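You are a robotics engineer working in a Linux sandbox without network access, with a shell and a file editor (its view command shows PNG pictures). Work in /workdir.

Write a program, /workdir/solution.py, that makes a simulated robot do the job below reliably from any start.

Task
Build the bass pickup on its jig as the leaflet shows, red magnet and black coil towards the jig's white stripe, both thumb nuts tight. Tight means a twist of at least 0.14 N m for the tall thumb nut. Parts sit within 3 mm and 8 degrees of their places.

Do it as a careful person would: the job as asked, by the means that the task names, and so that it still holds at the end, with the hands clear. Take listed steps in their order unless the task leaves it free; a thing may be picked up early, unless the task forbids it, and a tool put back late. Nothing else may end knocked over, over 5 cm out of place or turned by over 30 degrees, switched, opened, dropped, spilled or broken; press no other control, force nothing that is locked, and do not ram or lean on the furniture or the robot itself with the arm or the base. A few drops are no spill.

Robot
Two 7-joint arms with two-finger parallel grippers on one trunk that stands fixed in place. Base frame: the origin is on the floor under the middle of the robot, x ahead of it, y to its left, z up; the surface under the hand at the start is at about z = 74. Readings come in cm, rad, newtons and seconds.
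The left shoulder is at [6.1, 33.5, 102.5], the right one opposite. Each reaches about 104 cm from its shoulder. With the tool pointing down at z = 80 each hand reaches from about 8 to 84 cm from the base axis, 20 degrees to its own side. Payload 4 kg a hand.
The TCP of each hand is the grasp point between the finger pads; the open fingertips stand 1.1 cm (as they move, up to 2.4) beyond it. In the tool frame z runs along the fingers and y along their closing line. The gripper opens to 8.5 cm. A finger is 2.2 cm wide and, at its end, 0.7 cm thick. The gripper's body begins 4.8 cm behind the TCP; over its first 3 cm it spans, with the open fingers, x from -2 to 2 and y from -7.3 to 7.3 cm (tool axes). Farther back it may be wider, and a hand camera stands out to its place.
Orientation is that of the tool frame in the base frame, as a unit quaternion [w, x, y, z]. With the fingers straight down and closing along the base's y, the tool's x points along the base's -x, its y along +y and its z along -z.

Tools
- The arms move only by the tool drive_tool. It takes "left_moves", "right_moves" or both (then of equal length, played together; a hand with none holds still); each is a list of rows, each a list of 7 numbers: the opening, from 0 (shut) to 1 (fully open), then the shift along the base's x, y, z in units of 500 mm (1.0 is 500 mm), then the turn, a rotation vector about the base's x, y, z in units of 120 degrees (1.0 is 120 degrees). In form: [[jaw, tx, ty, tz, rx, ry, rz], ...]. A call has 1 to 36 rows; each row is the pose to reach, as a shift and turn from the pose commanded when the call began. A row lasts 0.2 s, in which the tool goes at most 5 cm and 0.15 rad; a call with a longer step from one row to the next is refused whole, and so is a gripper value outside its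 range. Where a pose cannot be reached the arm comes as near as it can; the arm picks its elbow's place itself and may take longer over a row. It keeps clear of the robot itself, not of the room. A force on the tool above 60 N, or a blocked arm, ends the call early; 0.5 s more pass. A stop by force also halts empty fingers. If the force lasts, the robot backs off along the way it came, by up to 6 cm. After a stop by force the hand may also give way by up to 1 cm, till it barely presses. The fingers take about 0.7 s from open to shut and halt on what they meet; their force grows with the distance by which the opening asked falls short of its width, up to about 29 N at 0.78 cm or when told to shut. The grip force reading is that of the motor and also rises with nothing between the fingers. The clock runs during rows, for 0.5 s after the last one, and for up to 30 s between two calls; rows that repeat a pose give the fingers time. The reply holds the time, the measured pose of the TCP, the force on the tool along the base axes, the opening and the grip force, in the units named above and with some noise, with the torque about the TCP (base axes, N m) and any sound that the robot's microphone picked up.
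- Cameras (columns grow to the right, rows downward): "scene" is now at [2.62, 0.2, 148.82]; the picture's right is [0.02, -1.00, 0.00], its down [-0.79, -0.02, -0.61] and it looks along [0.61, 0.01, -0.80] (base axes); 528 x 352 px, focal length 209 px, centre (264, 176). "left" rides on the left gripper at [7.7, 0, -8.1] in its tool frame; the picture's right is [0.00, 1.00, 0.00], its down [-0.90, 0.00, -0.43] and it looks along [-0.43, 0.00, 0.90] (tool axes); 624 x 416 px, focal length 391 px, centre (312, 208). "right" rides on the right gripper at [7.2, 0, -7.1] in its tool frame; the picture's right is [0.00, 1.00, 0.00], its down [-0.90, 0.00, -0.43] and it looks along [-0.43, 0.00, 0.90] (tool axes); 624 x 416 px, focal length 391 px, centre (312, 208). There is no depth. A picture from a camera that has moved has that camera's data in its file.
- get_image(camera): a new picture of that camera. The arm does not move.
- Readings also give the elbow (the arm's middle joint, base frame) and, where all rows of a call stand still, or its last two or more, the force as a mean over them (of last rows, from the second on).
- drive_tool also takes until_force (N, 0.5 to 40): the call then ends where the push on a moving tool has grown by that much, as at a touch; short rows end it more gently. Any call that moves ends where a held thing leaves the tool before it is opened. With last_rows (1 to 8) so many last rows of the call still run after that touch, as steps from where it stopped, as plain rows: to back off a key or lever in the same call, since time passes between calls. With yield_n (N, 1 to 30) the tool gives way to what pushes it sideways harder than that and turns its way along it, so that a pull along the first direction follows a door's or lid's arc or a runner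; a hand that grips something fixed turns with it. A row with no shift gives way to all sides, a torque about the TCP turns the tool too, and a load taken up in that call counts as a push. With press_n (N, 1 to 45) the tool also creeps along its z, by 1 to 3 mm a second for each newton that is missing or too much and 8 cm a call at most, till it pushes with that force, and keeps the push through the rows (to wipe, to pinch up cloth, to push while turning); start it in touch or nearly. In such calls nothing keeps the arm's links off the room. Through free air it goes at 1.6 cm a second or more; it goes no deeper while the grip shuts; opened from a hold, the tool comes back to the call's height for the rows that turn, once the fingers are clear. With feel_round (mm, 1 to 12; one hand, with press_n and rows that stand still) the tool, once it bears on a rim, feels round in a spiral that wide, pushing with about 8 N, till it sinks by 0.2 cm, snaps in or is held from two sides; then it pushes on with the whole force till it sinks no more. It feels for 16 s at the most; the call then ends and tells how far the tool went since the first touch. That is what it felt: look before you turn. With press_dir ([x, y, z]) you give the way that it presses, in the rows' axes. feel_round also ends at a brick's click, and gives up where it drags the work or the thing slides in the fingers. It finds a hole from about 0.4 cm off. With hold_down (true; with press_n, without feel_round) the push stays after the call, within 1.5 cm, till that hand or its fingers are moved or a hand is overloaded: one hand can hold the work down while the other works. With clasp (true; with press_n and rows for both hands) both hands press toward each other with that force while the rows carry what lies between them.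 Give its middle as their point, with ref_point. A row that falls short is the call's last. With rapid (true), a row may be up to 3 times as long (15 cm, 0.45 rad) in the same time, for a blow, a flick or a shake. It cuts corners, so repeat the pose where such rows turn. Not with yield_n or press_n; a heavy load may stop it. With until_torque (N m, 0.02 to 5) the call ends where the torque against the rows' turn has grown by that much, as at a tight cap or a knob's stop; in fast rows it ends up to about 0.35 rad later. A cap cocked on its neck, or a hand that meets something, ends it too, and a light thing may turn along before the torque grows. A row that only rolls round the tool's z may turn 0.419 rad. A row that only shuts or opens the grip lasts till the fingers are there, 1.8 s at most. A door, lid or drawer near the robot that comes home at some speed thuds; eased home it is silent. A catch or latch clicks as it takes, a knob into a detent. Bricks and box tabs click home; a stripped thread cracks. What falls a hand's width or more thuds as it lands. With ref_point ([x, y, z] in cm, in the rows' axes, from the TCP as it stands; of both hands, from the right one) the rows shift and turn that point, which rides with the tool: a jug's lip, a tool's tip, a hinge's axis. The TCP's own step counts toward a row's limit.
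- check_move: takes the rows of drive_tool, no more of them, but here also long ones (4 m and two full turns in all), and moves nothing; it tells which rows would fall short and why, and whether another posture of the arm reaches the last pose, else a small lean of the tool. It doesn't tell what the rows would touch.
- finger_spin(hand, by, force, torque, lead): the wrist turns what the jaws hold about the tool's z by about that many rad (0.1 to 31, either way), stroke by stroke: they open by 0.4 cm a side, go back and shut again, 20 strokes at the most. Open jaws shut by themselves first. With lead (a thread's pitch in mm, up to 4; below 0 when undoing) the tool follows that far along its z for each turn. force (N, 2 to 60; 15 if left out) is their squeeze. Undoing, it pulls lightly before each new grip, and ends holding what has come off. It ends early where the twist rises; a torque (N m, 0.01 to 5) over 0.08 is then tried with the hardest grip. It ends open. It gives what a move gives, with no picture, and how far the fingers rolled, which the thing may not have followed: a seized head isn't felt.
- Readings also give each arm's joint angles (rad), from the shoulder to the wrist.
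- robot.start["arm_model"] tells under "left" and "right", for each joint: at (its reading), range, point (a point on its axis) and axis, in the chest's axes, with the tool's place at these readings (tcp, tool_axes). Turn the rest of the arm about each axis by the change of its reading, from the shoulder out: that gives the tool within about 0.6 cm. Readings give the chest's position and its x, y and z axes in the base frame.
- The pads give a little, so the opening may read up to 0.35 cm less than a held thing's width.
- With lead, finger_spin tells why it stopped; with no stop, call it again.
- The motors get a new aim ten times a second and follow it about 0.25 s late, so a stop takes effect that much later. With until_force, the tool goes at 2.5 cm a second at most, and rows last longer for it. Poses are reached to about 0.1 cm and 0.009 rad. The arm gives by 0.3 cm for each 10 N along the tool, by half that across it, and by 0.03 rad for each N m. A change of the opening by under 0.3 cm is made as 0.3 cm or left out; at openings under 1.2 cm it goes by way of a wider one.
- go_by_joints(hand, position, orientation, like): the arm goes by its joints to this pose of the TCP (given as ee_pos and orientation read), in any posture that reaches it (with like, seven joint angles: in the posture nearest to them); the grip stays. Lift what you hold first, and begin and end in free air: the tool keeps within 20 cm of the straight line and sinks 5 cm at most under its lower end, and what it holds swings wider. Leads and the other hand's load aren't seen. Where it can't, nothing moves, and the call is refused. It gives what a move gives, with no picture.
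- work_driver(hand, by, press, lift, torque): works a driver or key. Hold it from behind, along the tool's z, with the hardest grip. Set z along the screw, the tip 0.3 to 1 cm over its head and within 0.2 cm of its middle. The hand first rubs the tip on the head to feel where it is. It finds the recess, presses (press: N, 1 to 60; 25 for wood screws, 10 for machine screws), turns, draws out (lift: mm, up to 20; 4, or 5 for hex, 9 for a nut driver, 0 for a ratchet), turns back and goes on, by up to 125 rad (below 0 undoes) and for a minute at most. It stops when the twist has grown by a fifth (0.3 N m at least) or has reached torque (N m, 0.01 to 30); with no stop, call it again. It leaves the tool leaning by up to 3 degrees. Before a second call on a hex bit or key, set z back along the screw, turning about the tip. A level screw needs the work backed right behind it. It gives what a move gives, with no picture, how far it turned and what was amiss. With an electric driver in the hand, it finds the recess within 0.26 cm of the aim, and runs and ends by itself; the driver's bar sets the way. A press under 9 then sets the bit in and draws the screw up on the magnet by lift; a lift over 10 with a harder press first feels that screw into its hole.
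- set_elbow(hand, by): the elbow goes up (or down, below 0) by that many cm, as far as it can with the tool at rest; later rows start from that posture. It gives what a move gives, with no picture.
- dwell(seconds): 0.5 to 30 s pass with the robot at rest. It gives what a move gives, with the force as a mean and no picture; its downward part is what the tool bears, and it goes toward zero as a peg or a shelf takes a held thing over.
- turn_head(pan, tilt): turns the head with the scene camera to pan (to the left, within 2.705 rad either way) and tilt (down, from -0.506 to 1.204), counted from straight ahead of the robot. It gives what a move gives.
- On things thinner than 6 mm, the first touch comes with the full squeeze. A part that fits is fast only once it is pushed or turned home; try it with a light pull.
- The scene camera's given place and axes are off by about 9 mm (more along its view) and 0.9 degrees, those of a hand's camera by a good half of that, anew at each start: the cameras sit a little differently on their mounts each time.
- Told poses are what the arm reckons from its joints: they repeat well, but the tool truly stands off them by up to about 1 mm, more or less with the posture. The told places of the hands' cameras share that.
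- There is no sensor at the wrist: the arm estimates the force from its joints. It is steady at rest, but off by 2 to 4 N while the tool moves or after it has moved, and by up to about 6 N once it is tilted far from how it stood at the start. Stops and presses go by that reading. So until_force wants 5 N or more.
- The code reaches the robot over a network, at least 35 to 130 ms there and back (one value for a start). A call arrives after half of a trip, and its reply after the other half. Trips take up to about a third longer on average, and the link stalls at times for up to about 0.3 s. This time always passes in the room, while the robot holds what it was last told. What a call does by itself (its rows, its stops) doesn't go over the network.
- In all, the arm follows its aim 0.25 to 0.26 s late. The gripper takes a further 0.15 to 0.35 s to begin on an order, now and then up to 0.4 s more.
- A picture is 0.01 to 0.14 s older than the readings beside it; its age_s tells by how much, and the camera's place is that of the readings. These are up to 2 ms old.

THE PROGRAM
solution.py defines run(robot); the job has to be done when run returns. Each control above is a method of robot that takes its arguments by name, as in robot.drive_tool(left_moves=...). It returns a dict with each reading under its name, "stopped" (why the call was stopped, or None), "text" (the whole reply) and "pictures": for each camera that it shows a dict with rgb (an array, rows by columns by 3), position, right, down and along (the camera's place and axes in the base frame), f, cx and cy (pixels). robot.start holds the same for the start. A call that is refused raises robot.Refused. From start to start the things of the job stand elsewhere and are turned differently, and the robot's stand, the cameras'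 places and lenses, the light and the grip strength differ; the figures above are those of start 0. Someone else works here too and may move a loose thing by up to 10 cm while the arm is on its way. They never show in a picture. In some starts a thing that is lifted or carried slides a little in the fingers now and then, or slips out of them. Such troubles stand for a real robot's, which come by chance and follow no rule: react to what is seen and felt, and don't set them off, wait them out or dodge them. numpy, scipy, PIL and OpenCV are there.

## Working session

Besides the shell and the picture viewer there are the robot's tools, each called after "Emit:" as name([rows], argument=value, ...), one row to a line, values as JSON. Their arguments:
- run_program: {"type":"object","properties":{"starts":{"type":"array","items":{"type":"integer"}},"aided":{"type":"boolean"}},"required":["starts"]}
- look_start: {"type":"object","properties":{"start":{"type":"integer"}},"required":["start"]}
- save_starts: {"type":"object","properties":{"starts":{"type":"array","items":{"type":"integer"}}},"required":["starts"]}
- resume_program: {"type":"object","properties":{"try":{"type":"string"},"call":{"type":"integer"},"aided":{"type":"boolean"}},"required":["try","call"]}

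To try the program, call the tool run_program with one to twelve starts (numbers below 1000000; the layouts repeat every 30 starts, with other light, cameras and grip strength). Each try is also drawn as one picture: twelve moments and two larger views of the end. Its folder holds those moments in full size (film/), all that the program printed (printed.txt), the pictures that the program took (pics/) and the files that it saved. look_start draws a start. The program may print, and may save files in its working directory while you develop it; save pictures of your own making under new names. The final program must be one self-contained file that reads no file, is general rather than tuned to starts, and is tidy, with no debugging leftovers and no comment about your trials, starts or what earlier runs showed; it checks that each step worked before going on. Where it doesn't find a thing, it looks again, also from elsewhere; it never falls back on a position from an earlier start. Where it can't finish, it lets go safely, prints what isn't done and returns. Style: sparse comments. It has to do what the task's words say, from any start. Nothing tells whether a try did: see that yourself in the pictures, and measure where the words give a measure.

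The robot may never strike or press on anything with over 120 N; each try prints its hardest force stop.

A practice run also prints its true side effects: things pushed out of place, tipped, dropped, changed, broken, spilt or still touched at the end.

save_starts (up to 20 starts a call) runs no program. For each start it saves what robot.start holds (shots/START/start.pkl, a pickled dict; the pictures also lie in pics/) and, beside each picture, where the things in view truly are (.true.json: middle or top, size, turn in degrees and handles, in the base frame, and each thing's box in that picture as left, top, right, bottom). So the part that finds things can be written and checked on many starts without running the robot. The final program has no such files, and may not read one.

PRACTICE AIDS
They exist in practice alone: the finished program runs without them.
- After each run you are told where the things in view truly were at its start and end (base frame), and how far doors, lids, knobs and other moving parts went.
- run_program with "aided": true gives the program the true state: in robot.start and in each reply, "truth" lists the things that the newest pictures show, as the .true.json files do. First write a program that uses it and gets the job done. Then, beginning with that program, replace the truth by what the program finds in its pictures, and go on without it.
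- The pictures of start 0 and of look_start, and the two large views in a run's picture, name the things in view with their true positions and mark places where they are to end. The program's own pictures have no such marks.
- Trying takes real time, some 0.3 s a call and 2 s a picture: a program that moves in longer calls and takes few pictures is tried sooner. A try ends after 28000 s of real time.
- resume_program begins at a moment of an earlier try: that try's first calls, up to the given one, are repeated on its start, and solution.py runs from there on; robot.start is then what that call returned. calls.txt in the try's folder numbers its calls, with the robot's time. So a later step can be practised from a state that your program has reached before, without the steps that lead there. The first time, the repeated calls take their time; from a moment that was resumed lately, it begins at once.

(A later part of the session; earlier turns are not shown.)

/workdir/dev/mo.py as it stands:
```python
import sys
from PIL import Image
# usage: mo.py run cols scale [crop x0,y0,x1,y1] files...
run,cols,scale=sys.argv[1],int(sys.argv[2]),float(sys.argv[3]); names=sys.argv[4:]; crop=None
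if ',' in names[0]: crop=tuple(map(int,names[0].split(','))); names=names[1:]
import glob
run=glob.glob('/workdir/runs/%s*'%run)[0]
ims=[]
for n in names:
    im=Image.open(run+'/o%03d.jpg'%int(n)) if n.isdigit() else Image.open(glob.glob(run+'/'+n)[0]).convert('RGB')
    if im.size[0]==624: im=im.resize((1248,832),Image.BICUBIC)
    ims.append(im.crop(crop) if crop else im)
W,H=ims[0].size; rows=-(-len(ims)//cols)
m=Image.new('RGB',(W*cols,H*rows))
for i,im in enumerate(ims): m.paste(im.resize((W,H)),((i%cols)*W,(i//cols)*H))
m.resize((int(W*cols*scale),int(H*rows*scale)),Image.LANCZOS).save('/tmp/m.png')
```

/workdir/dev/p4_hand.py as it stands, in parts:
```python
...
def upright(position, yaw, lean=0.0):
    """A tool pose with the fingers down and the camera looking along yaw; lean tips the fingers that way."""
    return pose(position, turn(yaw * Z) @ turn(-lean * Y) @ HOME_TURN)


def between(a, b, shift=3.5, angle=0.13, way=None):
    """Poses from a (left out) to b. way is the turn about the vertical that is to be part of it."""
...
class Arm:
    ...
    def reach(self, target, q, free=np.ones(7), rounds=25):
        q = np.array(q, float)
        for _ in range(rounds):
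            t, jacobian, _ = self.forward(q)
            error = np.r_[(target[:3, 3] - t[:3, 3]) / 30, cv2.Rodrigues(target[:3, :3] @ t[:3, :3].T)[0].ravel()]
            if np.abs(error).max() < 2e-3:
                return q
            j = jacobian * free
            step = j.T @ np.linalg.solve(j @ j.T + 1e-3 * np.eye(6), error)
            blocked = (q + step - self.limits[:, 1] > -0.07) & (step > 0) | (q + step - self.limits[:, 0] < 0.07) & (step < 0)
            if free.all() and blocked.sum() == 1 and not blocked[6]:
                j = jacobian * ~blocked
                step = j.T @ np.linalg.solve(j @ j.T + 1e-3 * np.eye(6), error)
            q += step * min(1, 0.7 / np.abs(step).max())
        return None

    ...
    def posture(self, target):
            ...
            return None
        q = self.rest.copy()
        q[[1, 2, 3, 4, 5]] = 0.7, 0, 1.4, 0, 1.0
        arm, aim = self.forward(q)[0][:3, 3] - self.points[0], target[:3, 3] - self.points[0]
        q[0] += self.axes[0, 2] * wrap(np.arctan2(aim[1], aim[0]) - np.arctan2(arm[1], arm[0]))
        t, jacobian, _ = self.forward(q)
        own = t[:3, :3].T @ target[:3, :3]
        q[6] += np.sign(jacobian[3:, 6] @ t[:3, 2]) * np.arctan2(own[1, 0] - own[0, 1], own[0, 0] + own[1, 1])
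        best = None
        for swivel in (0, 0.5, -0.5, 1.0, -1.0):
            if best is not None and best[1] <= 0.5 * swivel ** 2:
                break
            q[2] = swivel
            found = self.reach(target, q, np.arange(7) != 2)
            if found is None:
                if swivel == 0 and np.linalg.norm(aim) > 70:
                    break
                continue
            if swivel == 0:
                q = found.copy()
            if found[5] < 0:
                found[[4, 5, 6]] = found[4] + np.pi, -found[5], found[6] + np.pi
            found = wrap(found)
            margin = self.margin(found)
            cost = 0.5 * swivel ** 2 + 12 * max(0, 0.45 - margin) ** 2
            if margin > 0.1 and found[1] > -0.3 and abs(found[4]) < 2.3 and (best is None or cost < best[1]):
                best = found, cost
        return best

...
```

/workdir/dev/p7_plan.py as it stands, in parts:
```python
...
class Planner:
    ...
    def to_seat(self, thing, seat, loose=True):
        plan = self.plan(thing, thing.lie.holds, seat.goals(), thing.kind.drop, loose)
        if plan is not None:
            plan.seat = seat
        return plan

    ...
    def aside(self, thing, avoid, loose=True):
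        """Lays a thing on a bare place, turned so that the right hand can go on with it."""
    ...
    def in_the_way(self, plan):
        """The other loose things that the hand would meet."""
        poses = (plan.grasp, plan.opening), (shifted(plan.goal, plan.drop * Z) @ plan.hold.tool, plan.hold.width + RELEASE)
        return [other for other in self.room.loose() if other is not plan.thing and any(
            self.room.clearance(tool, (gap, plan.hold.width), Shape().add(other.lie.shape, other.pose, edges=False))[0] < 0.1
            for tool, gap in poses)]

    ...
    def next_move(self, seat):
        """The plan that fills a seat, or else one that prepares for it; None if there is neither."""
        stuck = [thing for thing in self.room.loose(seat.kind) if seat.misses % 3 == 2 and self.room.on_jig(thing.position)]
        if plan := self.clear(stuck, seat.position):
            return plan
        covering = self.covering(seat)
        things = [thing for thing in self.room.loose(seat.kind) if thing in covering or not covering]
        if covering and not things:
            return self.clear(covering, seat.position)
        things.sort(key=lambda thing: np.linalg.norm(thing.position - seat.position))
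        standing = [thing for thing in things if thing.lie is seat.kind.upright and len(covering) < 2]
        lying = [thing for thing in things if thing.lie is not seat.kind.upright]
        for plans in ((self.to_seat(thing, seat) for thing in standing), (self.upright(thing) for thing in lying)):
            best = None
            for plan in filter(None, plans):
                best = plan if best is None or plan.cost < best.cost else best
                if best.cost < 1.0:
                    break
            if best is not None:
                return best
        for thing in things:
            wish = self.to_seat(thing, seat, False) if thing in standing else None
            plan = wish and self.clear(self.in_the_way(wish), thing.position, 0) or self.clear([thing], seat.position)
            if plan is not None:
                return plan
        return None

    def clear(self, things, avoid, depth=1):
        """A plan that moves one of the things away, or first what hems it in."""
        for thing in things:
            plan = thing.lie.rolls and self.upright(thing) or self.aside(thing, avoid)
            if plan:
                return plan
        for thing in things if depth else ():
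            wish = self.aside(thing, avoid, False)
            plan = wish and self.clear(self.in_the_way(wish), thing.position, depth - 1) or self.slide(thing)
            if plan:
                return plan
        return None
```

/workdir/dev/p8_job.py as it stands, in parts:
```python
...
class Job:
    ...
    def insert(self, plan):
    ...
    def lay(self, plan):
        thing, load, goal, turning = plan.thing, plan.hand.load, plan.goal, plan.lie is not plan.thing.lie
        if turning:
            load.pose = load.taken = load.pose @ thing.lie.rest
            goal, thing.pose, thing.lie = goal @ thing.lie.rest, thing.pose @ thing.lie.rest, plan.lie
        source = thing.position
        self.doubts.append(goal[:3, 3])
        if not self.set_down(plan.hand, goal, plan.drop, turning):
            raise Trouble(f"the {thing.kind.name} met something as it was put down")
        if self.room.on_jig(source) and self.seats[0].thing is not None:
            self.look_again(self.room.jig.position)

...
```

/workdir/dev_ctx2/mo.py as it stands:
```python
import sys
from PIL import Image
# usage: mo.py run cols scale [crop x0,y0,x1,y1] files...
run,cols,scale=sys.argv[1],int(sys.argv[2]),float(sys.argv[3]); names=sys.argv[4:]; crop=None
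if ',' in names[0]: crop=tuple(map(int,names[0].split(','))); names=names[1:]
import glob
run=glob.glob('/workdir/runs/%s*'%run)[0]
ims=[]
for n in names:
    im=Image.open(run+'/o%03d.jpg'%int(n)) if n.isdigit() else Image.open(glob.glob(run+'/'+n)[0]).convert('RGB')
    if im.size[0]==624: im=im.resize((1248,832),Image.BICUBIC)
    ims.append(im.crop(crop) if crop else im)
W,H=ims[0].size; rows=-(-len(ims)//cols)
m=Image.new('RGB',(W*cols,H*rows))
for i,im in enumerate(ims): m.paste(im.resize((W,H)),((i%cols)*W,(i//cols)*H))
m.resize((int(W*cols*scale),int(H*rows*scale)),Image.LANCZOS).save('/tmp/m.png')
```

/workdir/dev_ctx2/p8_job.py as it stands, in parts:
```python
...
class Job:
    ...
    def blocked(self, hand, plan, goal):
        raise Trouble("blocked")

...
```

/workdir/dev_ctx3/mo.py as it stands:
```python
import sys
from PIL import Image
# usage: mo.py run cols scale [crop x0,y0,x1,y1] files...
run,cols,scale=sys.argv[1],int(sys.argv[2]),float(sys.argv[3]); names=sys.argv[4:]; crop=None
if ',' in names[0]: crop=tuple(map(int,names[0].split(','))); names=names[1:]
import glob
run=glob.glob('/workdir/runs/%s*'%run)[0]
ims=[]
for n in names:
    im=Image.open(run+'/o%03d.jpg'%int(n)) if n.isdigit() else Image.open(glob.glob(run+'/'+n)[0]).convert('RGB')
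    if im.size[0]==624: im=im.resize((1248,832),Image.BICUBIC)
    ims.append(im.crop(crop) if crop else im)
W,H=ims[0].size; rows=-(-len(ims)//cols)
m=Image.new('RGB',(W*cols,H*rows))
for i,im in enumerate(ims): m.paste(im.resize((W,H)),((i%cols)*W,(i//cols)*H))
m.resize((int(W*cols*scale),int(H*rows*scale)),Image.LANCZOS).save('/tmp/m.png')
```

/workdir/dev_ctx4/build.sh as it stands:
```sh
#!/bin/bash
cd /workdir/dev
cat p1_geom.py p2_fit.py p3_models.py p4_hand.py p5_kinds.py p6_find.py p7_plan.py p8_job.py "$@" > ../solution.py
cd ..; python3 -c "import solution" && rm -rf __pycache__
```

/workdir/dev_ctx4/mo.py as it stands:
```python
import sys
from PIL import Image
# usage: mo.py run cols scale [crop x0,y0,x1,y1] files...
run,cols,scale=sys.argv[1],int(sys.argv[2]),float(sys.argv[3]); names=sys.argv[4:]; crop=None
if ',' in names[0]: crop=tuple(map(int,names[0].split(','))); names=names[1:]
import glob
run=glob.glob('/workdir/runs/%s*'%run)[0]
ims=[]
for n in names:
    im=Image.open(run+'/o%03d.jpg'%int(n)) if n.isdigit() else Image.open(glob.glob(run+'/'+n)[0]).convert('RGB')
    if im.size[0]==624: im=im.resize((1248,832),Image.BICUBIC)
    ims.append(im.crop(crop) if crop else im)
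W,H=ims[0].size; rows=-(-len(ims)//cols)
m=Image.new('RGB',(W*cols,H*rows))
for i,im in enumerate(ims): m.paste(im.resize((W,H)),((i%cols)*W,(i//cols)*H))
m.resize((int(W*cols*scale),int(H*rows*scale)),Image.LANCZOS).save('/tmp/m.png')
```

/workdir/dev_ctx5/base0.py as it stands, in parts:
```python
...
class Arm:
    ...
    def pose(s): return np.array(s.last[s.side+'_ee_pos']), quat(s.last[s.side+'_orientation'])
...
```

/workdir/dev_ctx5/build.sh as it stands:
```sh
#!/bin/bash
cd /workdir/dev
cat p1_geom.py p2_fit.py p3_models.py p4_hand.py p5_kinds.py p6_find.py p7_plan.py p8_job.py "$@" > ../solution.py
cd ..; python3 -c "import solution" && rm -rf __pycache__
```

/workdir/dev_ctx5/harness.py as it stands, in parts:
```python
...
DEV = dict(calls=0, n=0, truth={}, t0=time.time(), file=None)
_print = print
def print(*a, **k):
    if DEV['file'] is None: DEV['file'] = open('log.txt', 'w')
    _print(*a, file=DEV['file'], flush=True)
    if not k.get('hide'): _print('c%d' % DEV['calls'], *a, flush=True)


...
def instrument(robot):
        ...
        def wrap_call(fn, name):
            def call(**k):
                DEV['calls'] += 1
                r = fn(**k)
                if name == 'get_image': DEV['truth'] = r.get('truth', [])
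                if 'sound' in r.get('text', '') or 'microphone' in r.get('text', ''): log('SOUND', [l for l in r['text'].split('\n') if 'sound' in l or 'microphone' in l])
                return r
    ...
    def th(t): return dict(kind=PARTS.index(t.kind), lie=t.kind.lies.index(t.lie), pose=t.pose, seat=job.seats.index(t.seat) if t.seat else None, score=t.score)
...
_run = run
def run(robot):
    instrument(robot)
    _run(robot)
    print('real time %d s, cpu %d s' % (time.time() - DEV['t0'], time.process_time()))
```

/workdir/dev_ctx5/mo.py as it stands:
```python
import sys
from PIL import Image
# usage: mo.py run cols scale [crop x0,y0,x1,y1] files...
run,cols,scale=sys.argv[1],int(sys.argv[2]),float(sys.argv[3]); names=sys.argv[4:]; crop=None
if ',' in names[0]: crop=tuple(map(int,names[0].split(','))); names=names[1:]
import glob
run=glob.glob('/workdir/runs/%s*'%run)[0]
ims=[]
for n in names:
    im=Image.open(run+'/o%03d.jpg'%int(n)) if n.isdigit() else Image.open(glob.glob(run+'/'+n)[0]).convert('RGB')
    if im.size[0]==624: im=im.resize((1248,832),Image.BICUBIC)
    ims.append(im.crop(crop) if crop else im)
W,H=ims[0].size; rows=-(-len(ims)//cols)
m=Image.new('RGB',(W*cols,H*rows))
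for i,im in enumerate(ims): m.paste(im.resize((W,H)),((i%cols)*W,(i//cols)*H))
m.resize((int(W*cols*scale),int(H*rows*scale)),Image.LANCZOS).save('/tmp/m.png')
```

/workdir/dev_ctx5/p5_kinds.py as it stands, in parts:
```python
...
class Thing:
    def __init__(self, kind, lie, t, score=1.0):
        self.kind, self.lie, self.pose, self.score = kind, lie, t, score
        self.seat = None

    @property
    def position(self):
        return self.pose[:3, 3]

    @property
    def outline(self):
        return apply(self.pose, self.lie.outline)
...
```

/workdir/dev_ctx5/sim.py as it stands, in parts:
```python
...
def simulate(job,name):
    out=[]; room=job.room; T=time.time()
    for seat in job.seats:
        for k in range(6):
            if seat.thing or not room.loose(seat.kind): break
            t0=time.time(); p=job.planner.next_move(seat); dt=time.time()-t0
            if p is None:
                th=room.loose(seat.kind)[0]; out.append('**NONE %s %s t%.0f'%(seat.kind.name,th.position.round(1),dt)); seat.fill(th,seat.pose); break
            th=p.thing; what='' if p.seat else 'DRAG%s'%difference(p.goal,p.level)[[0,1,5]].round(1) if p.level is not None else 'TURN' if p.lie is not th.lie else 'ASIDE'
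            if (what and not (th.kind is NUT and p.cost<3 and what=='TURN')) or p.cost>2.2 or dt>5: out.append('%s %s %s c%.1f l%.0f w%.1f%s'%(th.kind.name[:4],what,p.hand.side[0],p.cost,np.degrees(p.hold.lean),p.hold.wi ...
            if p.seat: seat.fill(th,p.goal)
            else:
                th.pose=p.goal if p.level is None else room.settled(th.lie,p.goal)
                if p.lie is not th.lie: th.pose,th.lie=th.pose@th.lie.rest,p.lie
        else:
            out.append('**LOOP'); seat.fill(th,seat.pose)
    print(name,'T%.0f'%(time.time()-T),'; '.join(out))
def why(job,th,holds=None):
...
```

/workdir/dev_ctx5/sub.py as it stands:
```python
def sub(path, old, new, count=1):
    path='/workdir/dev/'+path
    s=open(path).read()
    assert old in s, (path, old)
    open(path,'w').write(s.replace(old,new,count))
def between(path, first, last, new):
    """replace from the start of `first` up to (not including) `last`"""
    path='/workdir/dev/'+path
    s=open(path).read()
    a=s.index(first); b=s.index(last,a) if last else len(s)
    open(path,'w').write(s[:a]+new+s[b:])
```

```bash
cd /workdir; cat > /tmp/e.py <<'E'
import sys; sys.path.insert(0,'/workdir/dev')
from sub import *
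sub('p4_hand.py','blocked.sum() == 1 and not blocked[6]:','blocked.sum() == 1:')
between('p7_plan.py','''        for plans in ((self.to_seat(thing, seat) for thing in standing)''','''    def clear(self''','''        best = None
        for plans in ((self.to_seat(thing, seat) for thing in standing), (self.upright(thing) for thing in lying)):
            for plan in filter(None, plans):
                best = plan if best is None or plan.cost < best.cost else best
                if best.cost < 1.0:
                    break
            if best is not None and best.cost < 2.5:
                return best
        if best is not None:
            detour = self.aside(best.thing, best.thing.position)
            return detour if detour and detour.cost + 1.5 + best.thing.moves < best.cost else best
        for thing in things:
            wish = self.to_seat(thing, seat, False) if thing in standing else None
            plan = wish and self.clear(self.in_the_way(wish), thing.position, 0) or self.clear([thing], seat.position)
            if plan is not None:
                return plan
        return None

''')
sub('p5_kinds.py','''        self.seat = None

    @property
    def position(self):
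        return self.pose[:3, 3]

    @property
    def outline''','''        self.seat, self.moves = None, 0

    @property
    def position(self):
        return self.pose[:3, 3]

    @property
    def outline''')
sub('p8_job.py','''        source = thing.position
''','''        source, thing.moves = thing.position, thing.moves + 1
''')
sub('sim.py','''                th.pose=p.goal if''','''                th.moves+=1; th.pose=p.goal if''')
sub('sim.py',"    print(name,","    import solution; solution._print(name,")
E
python3 /tmp/e.py; dev/build.sh harness.py; cd dev; (OMP_NUM_THREADS=1 timeout 560 python3 sim.py $(seq 0 14) > /tmp/s1.txt 2>&1 &) ; OMP_NUM_THREADS=1 timeout 560 python3 sim.py $(seq 15 29) > /tmp/s2.txt 2>&1; sleep 5; cat /tmp/s1.txt /tmp/s2.txt
```

```text
0 T21 blac DRAG[ 0.3 -6.   0. ] r c1.3 l0 w3.0 t10; thum ASIDE r c3.9 l20 w4.6; thum ASIDE r c1.0 l0 w2.0
1 T13 red  ASIDE l c2.5 l0 w1.0; red  TURN r c0.9 l10 w7.4
2 T15 crea  r c2.3 l-10 w2.1 t9
3 T10 thum ASIDE r c1.3 l0 w2.0
4 T11 crea  l c2.8 l-20 w2.1 t7
5 T10 crea  r c1.2 l0 w2.1 t5
6 T12 pole ASIDE r c0.8 l0 w0.9; pole TURN r c0.4 l-48 w0.9; thum ASIDE r c3.2 l-30 w2.0
7 T15 crea  r c1.9 l0 w2.1 t9; thum ASIDE r c2.8 l-10 w4.6
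8 T15 crea  r c1.4 l0 w2.1 t7; pole TURN r c0.9 l-48 w0.9; thum ASIDE r c3.0 l0 w0.9; thum ASIDE r c3.0 l0 w2.0
9 T5 thum ASIDE r c1.2 l0 w2.0
10 T11 blue ASIDE r c4.5 l-20 w7.4; crea  r c2.6 l-30 w2.1 t6
11 T7 thum ASIDE r c2.3 l-20 w2.0
12 T8 thum ASIDE r c1.0 l0 w2.0
13 T17 thum ASIDE r c2.0 l-20 w2.0
14 T8 thum ASIDE r c2.6 l-10 w2.0; thum ASIDE r c1.2 l0 w2.0
15 T13 thum ASIDE r c1.2 l0 w2.0; thum ASIDE r c0.9 l0 w2.0
16 T27 red  ASIDE l c3.9 l30 w1.0; red  TURN r c0.6 l10 w7.4; crea  r c2.3 l0 w2.1 t12; pole ASIDE r c3.5 l20 w0.9 t6; pole TURN r c0.5 l-48 w0.9
17 T14 cove ASIDE l c4.4 l0 w5.2; thum ASIDE r c1.2 l0 w2.0
18 T17 crea  r c1.6 l-10 w2.1 t6; thum ASIDE r c2.2 l0 w4.6
19 T9 thum TURN l c2.5 l-38 w2.0
20 T13 crea DRAG[-1.1  5.9  0.6] r c2.6 l-15 w3.0; thum ASIDE r c2.4 l-10 w2.0
21 T8 pole TURN r c1.1 l-48 w0.9; thum ASIDE r c1.2 l0 w2.0
22 T7 
23 T7 pole TURN l c1.3 l-48 w0.9
24 T16 blue ASIDE r c4.0 l-50 w1.1; blac DRAG[-0.2 -3.  -0.6] r c3.1 l-15 w3.0; blac  r c3.0 l-30 w2.1 t5; crea  r c1.7 l0 w2.1 t5; pole TURN r c1.0 l-48 w0.9
25 T9 thum ASIDE r c1.6 l10 w2.0
26 T14 blac  r c2.2 l-10 w2.1; crea  r c1.6 l-10 w2.1 t6; thum ASIDE r c2.7 l0 w2.0
27 T5 
28 T21 crea  r c2.4 l0 w2.1 t13; pole TURN r c1.6 l-48 w0.9; thum ASIDE r c2.4 l0 w4.6
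29 T10 crea  r c1.6 l-10 w2.1 t7
```

```bash
cd /workdir; cat > /tmp/e.py <<'E'
import sys; sys.path.insert(0,'/workdir/dev')
from sub import *
sub('harness.py',"""                DEV['calls'] += 1
""","""                DEV['calls'] += 1
                if DEV['calls'] > 800: raise TimeoutError
""")
sub('harness.py',"""    _run(robot)
""","""    try: _run(robot)
    except TimeoutError: print('TOO LONG')
""")
E
python3 /tmp/e.py; dev/build.sh harness.py
```

```text
(no output)
```

Emit:
run_program(starts=[90,99,107,110,106,96,100,118], aided=true)

```text
start 90: the program ran to its end; ended at 1360 s after 480 calls; force stops 0; side effects: none; picture: runs/027_start90/film.png
truly, at the start (base frame, cm): brass base plate middle [57.1, -4.6, 75.6], turned -105.0 degrees; red bar magnet middle [75.2, 29.4, 75.0], turned 55.0 degrees; black coil middle [72.4, -10.3, 74.7], turned 93.0 degrees; pole piece middle [47.1, -3.6, 75.2], turned -67.0 degrees; pole piece middle [70.4, -22.7, 76.0], turned 166.0 degrees; pole piece middle [79.2, -37.4, 76.0], turned 158.0 degrees; pole piece middle [71.4, -30.9, 76.0], turned 158.0 degrees; blue bar magnet middle [70.8, 9.8, 75.3], turned -179.0 degrees; cream coil middle [77.1, 0.7, 74.7], turned -141.0 degrees; pole piece middle [66.2, -18.9, 75.2], turned -178.0 degrees; pole piece middle [53.8, 6.6, 75.2], turned -171.0 degrees; pole piece middle [70.1, -38.2, 76.0], turned 79.0 degrees; pole piece middle [79.5, -12.8, 75.2], turned 12.0 degrees; pickup cover middle [60.3, 23.7, 76.4], turned 141.0 degrees; tall thumb nut middle [87.5, -27.4, 74.8], turned 44.0 degrees; tall thumb nut middle [49.5, -39.1, 74.8], turned -100.0 degrees
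truly, at the end (base frame, cm): brass base plate middle [66.6, -5.9, 76.8], turned -90.0 degrees; black coil middle [65.5, -5.9, 77.1], turned 90.0 degrees; pole piece middle [65.5, -3.1, 77.6], turned -11.0 degrees; pole piece middle [67.7, -6.9, 77.6], turned -111.0 degrees; pole piece middle [65.5, -8.8, 77.6], turned -103.0 degrees; pole piece middle [65.5, -5.0, 77.6], turned -123.0 degrees; cream coil middle [67.7, -5.9, 77.1], turned -90.0 degrees; pole piece middle [67.7, -5.0, 77.6], turned -97.0 degrees; pole piece middle [67.7, -8.8, 77.6], turned -123.0 degrees; pole piece middle [65.5, -6.9, 77.6], turned 169.0 degrees; pole piece middle [67.7, -3.1, 77.6], turned 79.0 degrees; pickup cover middle [66.7, -6.1, 77.0], turned 90.0 degrees; tall thumb nut middle [66.6, 0.4, 77.9], turned -9.0 degrees; tall thumb nut middle [66.6, -12.4, 77.9], turned -9.0 degrees; new valve middle [65.4, 49.7, 83.6], turned -90.0 degrees; red cage nut middle [65.4, 56.2, 91.0], turned -90.0 degrees
truly, parts that move: valve amplifier tone knob turns from 0 (shut) to 300 (open) degrees: 0 at the start, 0 to 0 on the way, 0 at the end
c480 The pickup is built.
c480 real time 1853 s, cpu 111 s

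start 99: the program ran to its end; ended at 1250 s after 468 calls; force stops 0; side effects: none; picture: runs/027_start99/film.png
truly, at the start (base frame, cm): brass base plate middle [71.4, 12.0, 76.7], turned -145.0 degrees; red bar magnet middle [49.5, -4.8, 74.5], turned -9.0 degrees; black coil middle [46.6, -14.0, 74.7], turned 16.0 degrees; pole piece middle [68.8, -34.4, 76.0], turned -82.0 degrees; pole piece middle [53.7, 1.0, 75.2], turned -169.0 degrees; pole piece middle [62.2, -17.8, 74.8], turned 28.0 degrees; pole piece middle [71.5, -35.8, 76.0], turned 87.0 degrees; blue bar magnet middle [45.4, 20.1, 74.5], turned 69.0 degrees; cream coil middle [73.6, -12.5, 74.7], turned 30.0 degrees; pole piece middle [42.0, -27.9, 75.2], turned 41.0 degrees; pole piece middle [65.3, -24.7, 76.0], turned 146.0 degrees; pole piece middle [73.9, -42.4, 75.2], turned -177.0 degrees; pole piece middle [58.4, -39.1, 75.2], turned 179.0 degrees; pickup cover middle [47.8, 10.7, 76.2], turned -168.0 degrees; tall thumb nut middle [69.2, -23.9, 75.6], turned -71.0 degrees; tall thumb nut middle [48.4, -44.7, 74.8], turned -45.0 degrees
truly, at the end (base frame, cm): brass base plate middle [61.6, -6.0, 76.8], turned -90.0 degrees; red bar magnet middle [60.4, -6.1, 75.9], turned 91.0 degrees; black coil middle [60.4, -6.0, 77.1], turned 90.0 degrees; pole piece middle [62.8, -3.2, 77.6], turned -117.0 degrees; pole piece middle [60.4, -8.9, 77.6], turned 168.0 degrees; pickup cover middle [61.6, -6.1, 77.0], turned -90.0 degrees; tall thumb nut middle [61.6, 0.4, 77.9], turned 50.0 degrees; tall thumb nut middle [61.6, -12.4, 77.9], turned 17.0 degrees; new valve middle [60.4, 49.7, 83.6], turned -90.0 degrees; red cage nut middle [60.4, 56.2, 91.0],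 turned -90.0 degrees; burnt valve middle [61.6, 35.5, 79.1], turned -90.0 degrees; valve cage middle [60.4, 56.2, 84.7], turned -90.0 degrees; valve amplifier tone knob middle [55.3, 56.5, 77.2], turned to 0.0 degrees (shut 0.0, open 300.0); valve holding block middle [61.6, 35.5, 75.0], turned -90.0 degrees; valve amplifier volume knob middle [55.3, 62.2, 77.2], turned to 0.0 degrees (shut 0.0, open 300.0); pole piece board middle [63.6, -27.5, 74.8], turned -90.0 degrees
truly, parts that move: valve amplifier tone knob turns from 0 (shut) to 300 (open) degrees: 0 at the start, 0 to 0 on the way, 0 at the end; valve amplifier volume knob turns from 0 (shut) to 300 (open) degrees: 0 at the start, 0 to 0 on the way, 0 at the end
c468 The pickup is built.
c468 real time 1720 s, cpu 100 s

start 107: the program ran to its end; ended at 892 s after 441 calls; force stops 0; side effects: none; picture: runs/027_start107/film.png
truly, at the start (base frame, cm): brass base plate middle [60.4, 16.4, 76.8], turned 16.0 degrees; red bar magnet middle [75.0, -0.8, 74.5], turned -125.0 degrees; black coil middle [40.6, -34.5, 74.7], turned 36.0 degrees; pole piece middle [70.3, 1.0, 75.2], turned -4.0 degrees; pole piece middle [66.1, 5.8, 75.2], turned 32.0 degrees; pole piece middle [47.7, -15.5, 75.2], turned 159.0 degrees; pole piece middle [54.6, 2.1, 75.2], turned 131.0 degrees; blue bar magnet middle [50.5, -7.7, 74.5], turned -117.0 degrees; cream coil middle [72.1, -12.4, 74.7], turned 61.0 degrees; pole piece middle [66.5, -17.7, 75.2], turned 65.0 degrees; pole piece middle [51.9, -13.5, 75.2], turned -7.0 degrees; pole piece middle [59.3, -42.5, 75.2], turned -99.0 degrees; pole piece middle [54.6, -2.0, 75.2], turned -28.0 degrees; pickup cover middle [74.4, 24.9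, 76.3], turned 87.0 degrees; tall thumb nut middle [70.0, -35.8, 75.6], turned 141.0 degrees; tall thumb nut middle [41.9, -8.3, 74.8], turned 114.0 degrees
truly, at the end (base frame, cm): brass base plate middle [61.6, -5.9, 76.8], turned 91.0 degrees; black coil middle [60.5, -6.0, 77.1], turned 91.0 degrees; cream coil middle [67.7, -9.6, 75.1], turned 85.0 degrees; pickup cover middle [74.4, 24.9, 76.3], turned 87.0 degrees; tall thumb nut middle [41.9, -8.3, 74.8], turned 114.0 degrees; new valve middle [60.4, 49.7, 83.6], turned -90.0 degrees; red cage nut middle [60.4, 56.2, 91.0], turned -90.0 degrees; burnt valve middle [61.6, 35.5, 79.1], turned -90.0 degrees; valve cage middle [60.4, 56.2, 84.7], turned -90.0 degrees; valve amplifier tone knob middle [55.3, 56.5, 77.2], turned to 0.0 degrees (shut 0.0, open 300.0); valve holding block middle [61.6, 35.5, 75.0], turned -90.0 degrees; valve amplifier volume knob middle [55.3, 62.2, 77.2], turned to 0.0 degrees (shut 0.0, open 300.0); pole piece board middle [64.8, -28.6, 74.8], turned -90.0 degrees
truly, parts that move: valve amplifier tone knob turns from 0 (shut) to 300 (open) degrees: 0 at the start, 0 to 0 on the way, 0 at the end; valve amplifier volume knob turns from 0 (shut) to 300 (open) degrees: 0 at the start, 0 to 0 on the way, 0 at the end
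c90 the red magnet slipped out of the fingers; looking again
c167 the cream coil slipped out of the fingers; looking again
c440 Stopped: the cream coil could not be put in its place
c441 Not done: cream coil not in place, pole piece not in place, pole piece not in place, pole piece not in place, pole piece not in place, pole piece not in place, pole piece not in place, pole piece not in place, pole piece not in place, cover not in place, thumb nut not in place, thumb nut not in place, thumb nut not tight, thumb nut not tight
c441 real time 1029 s, cpu 152 s

start 110: the program ran to its end; ended at 1618 s after 470 calls; force stops 0; side effects: none; picture: runs/027_start110/film.png
truly, at the start (base frame, cm): brass base plate middle [58.7, 8.1, 77.0], turned 95.0 degrees; red bar magnet middle [64.1, 33.9, 74.5], turned -120.0 degrees; black coil middle [58.1, -44.4, 74.7], turned -134.0 degrees; pole piece middle [59.9, -31.1, 76.0], turned 130.0 degrees; pole piece middle [43.3, -39.7, 75.2], turned -135.0 degrees; pole piece middle [63.6, -10.7, 75.2], turned 106.0 degrees; blue bar magnet middle [41.2, 0.0, 74.5], turned -106.0 degrees; cream coil middle [71.9, -21.2, 75.1], turned -80.0 degrees; pole piece middle [73.6, -33.4, 75.2], turned -175.0 degrees; pole piece middle [65.7, -2.5, 75.2], turned 111.0 degrees; pole piece middle [56.5, -27.6, 76.0], turned -41.0 degrees; pole piece middle [43.1, -36.4, 75.2], turned -35.0 degrees; pickup cover middle [43.2, 18.9, 76.2], turned -63.0 degrees; tall thumb nut middle [40.7, -31.1, 74.8], turned 123.0 degrees; tall thumb nut middle [71.0, -3.0, 74.8], turned -14.0 degrees; pole piece board middle [58.8, -26.9, 74.8], turned -93.0 degrees
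truly, at the end (base frame, cm): brass base plate middle [56.7, -6.0, 76.8], turned 90.0 degrees; red bar magnet middle [55.6, -6.0, 75.9], turned -90.0 degrees; pole piece middle [57.8, -5.1, 77.6], turned 173.0 degrees; pole piece middle [55.5, -3.2, 77.6], turned 79.0 degrees; blue bar magnet middle [57.8, -6.0, 75.9], turned -90.0 degrees; pole piece middle [57.8, -3.2, 77.6], turned 177.0 degrees; pickup cover middle [56.7, -6.1, 77.0], turned -90.0 degrees; burnt valve middle [56.6, 35.5, 79.1], turned -90.0 degrees; valve cage middle [55.4, 56.2, 84.7], turned -90.0 degrees; valve holding block middle [56.6, 35.5, 75.0], turned -90.0 degrees; pole piece board middle [58.8, -26.9, 74.8], turned -93.0 degrees; valve amplifier middle [59.8, 56.0, 82.7], turned -90.0 degrees; cover board middle [57.3, 16.7, 74.7], turned -86.0 degrees
truly, parts that move: valve amplifier tone knob turns from 0 (shut) to 300 (open) degrees: 0 at the start, 0 to 0 on the way, 0 at the end
c470 The pickup is built.
c470 real time 2285 s, cpu 113 s

start 106: the program ran to its end; ended at 1409 s after 508 calls; force stops 0; side effects: none; picture: runs/027_start106/film.png
truly, at the start (base frame, cm): brass base plate middle [70.8, 15.7, 76.2], turned 111.0 degrees; red bar magnet middle [58.1, 29.6, 74.5], turned 174.0 degrees; black coil middle [64.7, -18.0, 75.4], turned 120.0 degrees; pole piece middle [54.7, -17.7, 74.5], turned 25.0 degrees; pole piece middle [66.1, -41.9, 75.2], turned -166.0 degrees; blue bar magnet middle [71.6, -4.8, 74.5], turned -26.0 degrees; cream coil middle [34.6, -33.6, 74.7], turned 96.0 degrees; pole piece middle [61.9, -31.2, 76.0], turned -146.0 degrees; pole piece middle [46.8, -4.0, 75.2], turned -120.0 degrees; pole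 piece middle [72.6, -18.1, 75.2], turned 116.0 degrees; pole piece middle [63.1, -6.0, 75.2], turned -64.0 degrees; pickup cover middle [44.0, 16.9, 76.3], turned 124.0 degrees; tall thumb nut middle [42.0, -19.0, 74.8], turned 170.0 degrees; tall thumb nut middle [53.5, -43.2, 74.8], turned -71.0 degrees; pole piece board middle [58.6, -27.5, 74.8], turned -90.0 degrees; cover board middle [57.4, 18.4, 74.7], turned -88.0 degrees
truly, at the end (base frame, cm): brass base plate middle [56.6, -6.0, 76.8], turned 90.0 degrees; red bar magnet middle [55.5, -5.9, 75.9], turned -90.0 degrees; pickup cover middle [56.6, -6.1, 77.0], turned 90.0 degrees; tall thumb nut middle [56.6, 0.4, 77.9], turned 15.0 degrees; tall thumb nut middle [56.6, -12.4, 77.9], turned 70.0 degrees; new valve middle [55.4, 49.7, 83.6], turned -90.0 degrees; burnt valve middle [56.6, 35.5, 79.1], turned -90.0 degrees; valve cage middle [55.4, 56.2, 84.7], turned -90.0 degrees; valve holding block middle [56.6, 35.5, 75.0], turned -90.0 degrees; pole piece board middle [58.6, -27.5, 74.8], turned -90.0 degrees; valve amplifier middle [59.8, 56.0, 82.7], turned -90.0 degrees; cover board middle [57.4, 18.4, 74.7], turned -88.0 degrees
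truly, parts that move: valve amplifier tone knob turns from 0 (shut) to 300 (open) degrees: 0 at the start, 0 to 0 on the way, 0 at the end; valve amplifier volume knob turns from 0 (shut) to 300 (open) degrees: 0 at the start, 0 to 0 on the way, 0 at the end
c508 The pickup is built.
c508 real time 1869 s, cpu 111 s

start 96: the program ran to its end; ended at 1418 s after 497 calls; force stops 0; side effects: none; picture: runs/027_start96/film.png
truly, at the start (base frame, cm): brass base plate middle [74.9, 10.5, 76.8], turned -81.0 degrees; red bar magnet middle [77.9, 24.5, 75.3], turned 46.0 degrees; black coil middle [76.1, -13.1, 74.7], turned 179.0 degrees; pole piece middle [54.3, -5.7, 75.2], turned 119.0 degrees; pole piece middle [57.1, 3.2, 75.2], turned 173.0 degrees; pole piece middle [52.2, 1.4, 75.2], turned -51.0 degrees; pole piece middle [70.1, -28.2, 76.0], turned 76.0 degrees; blue bar magnet middle [49.1, 11.1, 74.5], turned 103.0 degrees; cream coil middle [56.8, -12.5, 74.7], turned -36.0 degrees; pole piece middle [43.3, -18.2, 75.2], turned 2.0 degrees; pole piece middle [56.4, -29.8, 74.5], turned -90.0 degrees; pole piece middle [77.0, -35.4, 76.0], turned 121.0 degrees; pole piece middle [69.1, -44.6, 75.2], turned -80.0 degrees; pickup cover middle [59.8, 22.1, 76.4], turned 125.0 degrees; tall thumb nut middle [81.1, -31.8, 75.3], turned 2.0 degrees; tall thumb nut middle [69.8, -19.9, 75.6], turned -16.0 degrees
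truly, at the end (base frame, cm): brass base plate middle [66.6, -6.0, 76.8], turned -90.0 degrees; black coil middle [65.5, -6.0, 77.1], turned -90.0 degrees; pole piece middle [67.8, -5.1, 77.6], turned 172.0 degrees; pole piece middle [67.8, -7.0, 77.6], turned 2.0 degrees; pole piece middle [67.7, -8.9, 77.6], turned 159.0 degrees; cream coil middle [67.7, -6.0, 77.1], turned 90.0 degrees; pole piece middle [65.5, -3.2, 77.6], turned 73.0 degrees; pole piece middle [65.5, -8.9, 77.6], turned -27.0 degrees; pole piece middle [65.5, -5.1, 77.6], turned -147.0 degrees; pole piece middle [65.5, -7.0, 77.6], turned 11.0 degrees; pickup cover middle [66.6, -6.1, 77.0], turned 91.0 degrees; red cage nut middle [65.4, 56.2, 91.0], turned -90.0 degrees; burnt valve middle [66.6, 35.5, 79.1], turned -90.0 degrees; valve cage middle [65.4, 56.2, 84.7], turned -90.0 degrees; valve holding block middle [66.6, 35.5, 75.0], turned -90.0 degrees; folded blue t-shirt middle [14.4, -73.4, 77.1], turned -179.0 degrees
c291 the pole piece is not where it was seen; looking again
c357 the thumb nut is not where it was seen; looking again
c497 The pickup is built.
c497 real time 1968 s, cpu 121 s

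start 100: the program ran to its end; ended at 1295 s after 444 calls; force stops 0; side effects: none; picture: runs/027_start100/film.png
truly, at the start (base frame, cm): brass base plate middle [61.9, 20.2, 76.4], turned -8.0 degrees; red bar magnet middle [74.1, 29.1, 74.5], turned 134.0 degrees; black coil middle [47.2, -29.5, 74.7], turned 153.0 degrees; pole piece middle [75.9, -9.3, 75.2], turned -117.0 degrees; pole piece middle [48.9, -0.2, 75.2], turned -9.0 degrees; pole piece middle [70.5, -31.7, 76.0], turned 3.0 degrees; blue bar magnet middle [82.5, -4.2, 74.5], turned 89.0 degrees; cream coil middle [82.3, -30.6, 75.2], turned 52.0 degrees; pole piece middle [47.4, -44.6, 75.2], turned -136.0 degrees; pole piece middle [48.2, -37.4, 75.2], turned 155.0 degrees; pole piece middle [49.7, -22.9, 75.2], turned 44.0 degrees; pole piece middle [73.1, -43.8, 75.2], turned 8.0 degrees; pickup cover middle [51.8, -9.6, 75.6], turned 21.0 degrees; tall thumb nut middle [75.9, -15.9, 74.8], turned 134.0 degrees; tall thumb nut middle [76.0, -22.3, 75.2], turned 57.0 degrees; cover board middle [68.1, 11.5, 74.7], turned -90.0 degrees
truly, at the end (base frame, cm): brass base plate middle [66.6, -11.0, 76.8], turned -90.0 degrees; red bar magnet middle [65.5, -11.0, 75.9], turned -90.0 degrees; black coil middle [65.5, -11.0, 77.1], turned -90.0 degrees; pole piece middle [67.8, -12.0, 77.6], turned 85.0 degrees; cream coil middle [67.8, -11.0, 77.1], turned 90.0 degrees; pole piece middle [67.8, -13.9, 77.6], turned 126.0 degrees; pickup cover middle [66.6, -11.1, 77.0], turned 90.0 degrees; tall thumb nut middle [66.6, -4.6, 77.9], turned 38.0 degrees; tall thumb nut middle [66.6, -17.4, 77.9], turned -101.0 degrees; red cage nut middle [65.4, 51.2, 91.0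], turned -90.0 degrees; new valve middle [65.4, 44.7, 83.6], turned -90.0 degrees; valve amplifier tone knob middle [60.3, 51.5, 77.2], turned to 0.0 degrees (shut 0.0, open 300.0); valve cage middle [65.4, 51.2, 84.7], turned -90.0 degrees; valve amplifier volume knob middle [60.3, 57.2, 77.2], turned to 0.0 degrees (shut 0.0, open 300.0); burnt valve middle [66.6, 30.5, 79.1], turned -90.0 degrees; valve holding block middle [66.6, 30.5, 75.0], turned -90.0 degrees
truly, parts that move: valve amplifier tone knob turns from 0 (shut) to 300 (open) degrees: 0 at the start, 0 to 0 on the way, 0 at the end; valve amplifier volume knob turns from 0 (shut) to 300 (open) degrees: 0 at the start, 0 to 0 on the way, 0 at the end
c444 The pickup is built.
c444 real time 1573 s, cpu 97 s

start 118: the program ran to its end; ended at 1223 s after 454 calls; force stops 0; side effects: none; picture: runs/027_start118/film.png
truly, at the start (base frame, cm): brass base plate middle [73.0, 19.2, 75.6], turned -92.0 degrees; red bar magnet middle [54.4, 17.7, 75.0], turned -60.0 degrees; black coil middle [36.6, -18.3, 74.7], turned 164.0 degrees; pole piece middle [46.9, -26.5, 75.2], turned -169.0 degrees; pole piece middle [68.3, -33.1, 76.0], turned -89.0 degrees; pole piece middle [37.8, -53.9, 75.2], turned -99.0 degrees; blue bar magnet middle [64.2, -17.8, 74.5], turned -108.0 degrees; cream coil middle [49.7, -11.3, 74.7], turned 94.0 degrees; pole piece middle [60.1, -47.3, 76.0], turned 109.0 degrees; pole piece middle [68.2, -8.3, 75.2], turned 126.0 degrees; pole piece middle [68.9, -11.3, 75.2], turned -162.0 degrees; pole piece middle [47.0, -42.0, 74.5], turned 98.0 degrees; pickup cover middle [48.3, -0.1, 76.4], turned -19.0 degrees; tall thumb nut middle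 [60.7, -55.4, 74.8], turned -70.0 degrees; tall thumb nut middle [54.8, -30.8, 75.2], turned 132.0 degrees; pole piece board middle [59.8, -39.7, 74.8], turned -86.0 degrees
truly, at the end (base frame, cm): brass base plate middle [56.6, -16.0, 76.8], turned -90.0 degrees; red bar magnet middle [55.5, -16.0, 75.9], turned -90.0 degrees; black coil middle [55.5, -16.0, 77.1], turned -90.0 degrees; blue bar magnet middle [57.8, -16.0, 75.9], turned -90.0 degrees; cream coil middle [57.8, -16.0, 77.1], turned 90.0 degrees; pole piece middle [57.8, -15.0, 77.6], turned -167.0 degrees; pole piece middle [57.8, -13.1, 77.6], turned -140.0 degrees; pickup cover middle [56.7, -16.1, 77.0], turned 90.0 degrees; tall thumb nut middle [56.6, -9.6, 77.9], turned -51.0 degrees; tall thumb nut middle [56.6, -22.4, 77.9], turned -80.0 degrees; red cage nut middle [55.4, 46.2, 91.0], turned -90.0 degrees; new valve middle [55.4, 39.7, 83.6], turned -90.0 degrees; valve cage middle [55.4, 46.2, 84.7], turned -90.0 degrees; valve amplifier tone knob middle [50.3, 46.5, 77.2], turned to 0.0 degrees (shut 0.0, open 300.0); burnt valve middle [56.6, 25.5, 79.1], turned -90.0 degrees; pole piece board middle [59.8, -39.7, 74.8], turned -86.0 degrees
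truly, parts that move: valve amplifier tone knob turns from 0 (shut) to 300 (open) degrees: 0 at the start, 0 to 0 on the way, 0 at the end; valve amplifier volume knob turns from 0 (shut) to 300 (open) degrees: 0 at the start, 0 to 0 on the way, 0 at the end
c454 The pickup is built.
c454 real time 1508 s, cpu 118 s
```

```bash
cd /workdir; awk -F'[c ]' '$2>=160 && $2<=260' runs/027_start107/log.txt | grep -v " board" | cut -c1-220 | head -60
```

```text
c163 inspect cream coil [0.89] 0.90 [-0.01 0.02 0.02|0.000 0.000 0.002]  T[[[72.10 -12.40 74.70] 61.00 0]] <o030=c161> <o031=c163>
c164 descended [0.07 0.03 -0.03|0.002 0.001 -0.000] False 4.00 
c165 gripped 2.12 2.15 31.80 [0.70 0.10 2.70] 
c167 slip stopped in row 8 (right hand): the held thing left the tool; the commanded pose is now the measured one 0.00 [64.71 -7.24 82.02] 
c174 sits cream coil 0.21 2.51 [-0.15  0.06 -0.06] -0.22 0.09 0.02 jig 0.71 [0.03 0.   0.02] 
c174 looked again [64.72 -7.31 74.95] [0 0 0 1 0 0 0 0]  <o032=c170> <o033=c172> <o034=c174>
c225 via clearing left False None [21.55 16.81 0.00|0.003 -0.002 -0.528] 
c227 swing 
```

```bash
cd /workdir; tail -n +95 runs/027_start107/log.txt | grep -v " board" | cut -c1-220 | head -30; python3 dev/mo.py 027_start107 3 0.5 32 33 34
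```

```text
c150 error [0.11 -0.02 0.06|0.006 -0.002 0.012] 
c152 load 0.71 0.76 [-0.01 -0.00 0.01|0.001 -0.002 -0.001] False 
c152 base 0.76 0.40 [0.04 0.01 -0.03|0.000 0.000 0.008]  <o027=c152>
c152 error [-0.06 0.00 0.00|0.000 0.000 -0.005] 
c153 descent False 0.08 0.00 [-0.04 -0.    0.    0.   -0.  ] [-0.10 -0.30 4.70] 
c159 sits black coil 0.72 1.89 [0.06 0.01 0.06] 0.05 0.07 0.01 jig 0.69 [-0.   -0.01  0.02] 
c159 check True  T[[[60.50 -6.00 77.10] 91.00 0]] <o028=c157> <o029=c159>
c159 PLAN cream coil [ 72.12 -12.38  73.99] seat right 1.09 0.00 2.15 3.95 1.00 
c163 inspect cream coil [0.89] 0.90 [-0.01 0.02 0.02|0.000 0.000 0.002]  T[[[72.10 -12.40 74.70] 61.00 0]] <o030=c161> <o031=c163>
c164 descended [0.07 0.03 -0.03|0.002 0.001 -0.000] False 4.00 
c165 gripped 2.12 2.15 31.80 [0.70 0.10 2.70] 
c167 slip stopped in row 8 (right hand): the held thing left the tool; the commanded pose is now the measured one 0.00 [64.71 -7.24 82.02] 
the cream coil slipped out of the fingers; looking again
c174 sits cream coil 0.21 2.51 [-0.15  0.06 -0.06] -0.22 0.09 0.02 jig 0.71 [0.03 0.   0.02] 
c174 looked again [64.72 -7.31 74.95] [0 0 0 1 0 0 0 0]  <o032=c170> <o033=c172> <o034=c174>
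c225 via clearing left False None [21.55 16.81 0.00|0.003 -0.002 -0.528] 
c227 swing 
c278 via clearing left False None [5.69 4.57 -2.05|0.102 -0.238 -0.784] 
c292 via clearing right False None [3.65 17.51 -3.09|0.175 -0.428 -0.772] 
c294 swing 
c297 via clearing right False None [-46.04 -33.37 2.97|-0.295 0.386 1.281] 
c299 swing 
c308 via clearing right False None [-5.21 19.64 -2.09|0.102 -0.243 -0.784] 
c311 via clearing right False None [-51.16 -17.99 13.62|-0.006 0.900 0.004] 
c313 swing 
c315 via clearing left False None [3.47 -30.45 -10.57|0.172 -0.418 0.776] 
c353 via clearing right False None [-34.61 56.51 1.03|0.172 0.425 -0.775] 
c355 swing 
c369 via clearing left False None [16.50 -31.44 -12.64|-0.169 -0.417 -0.770] 
c371 swing 
```

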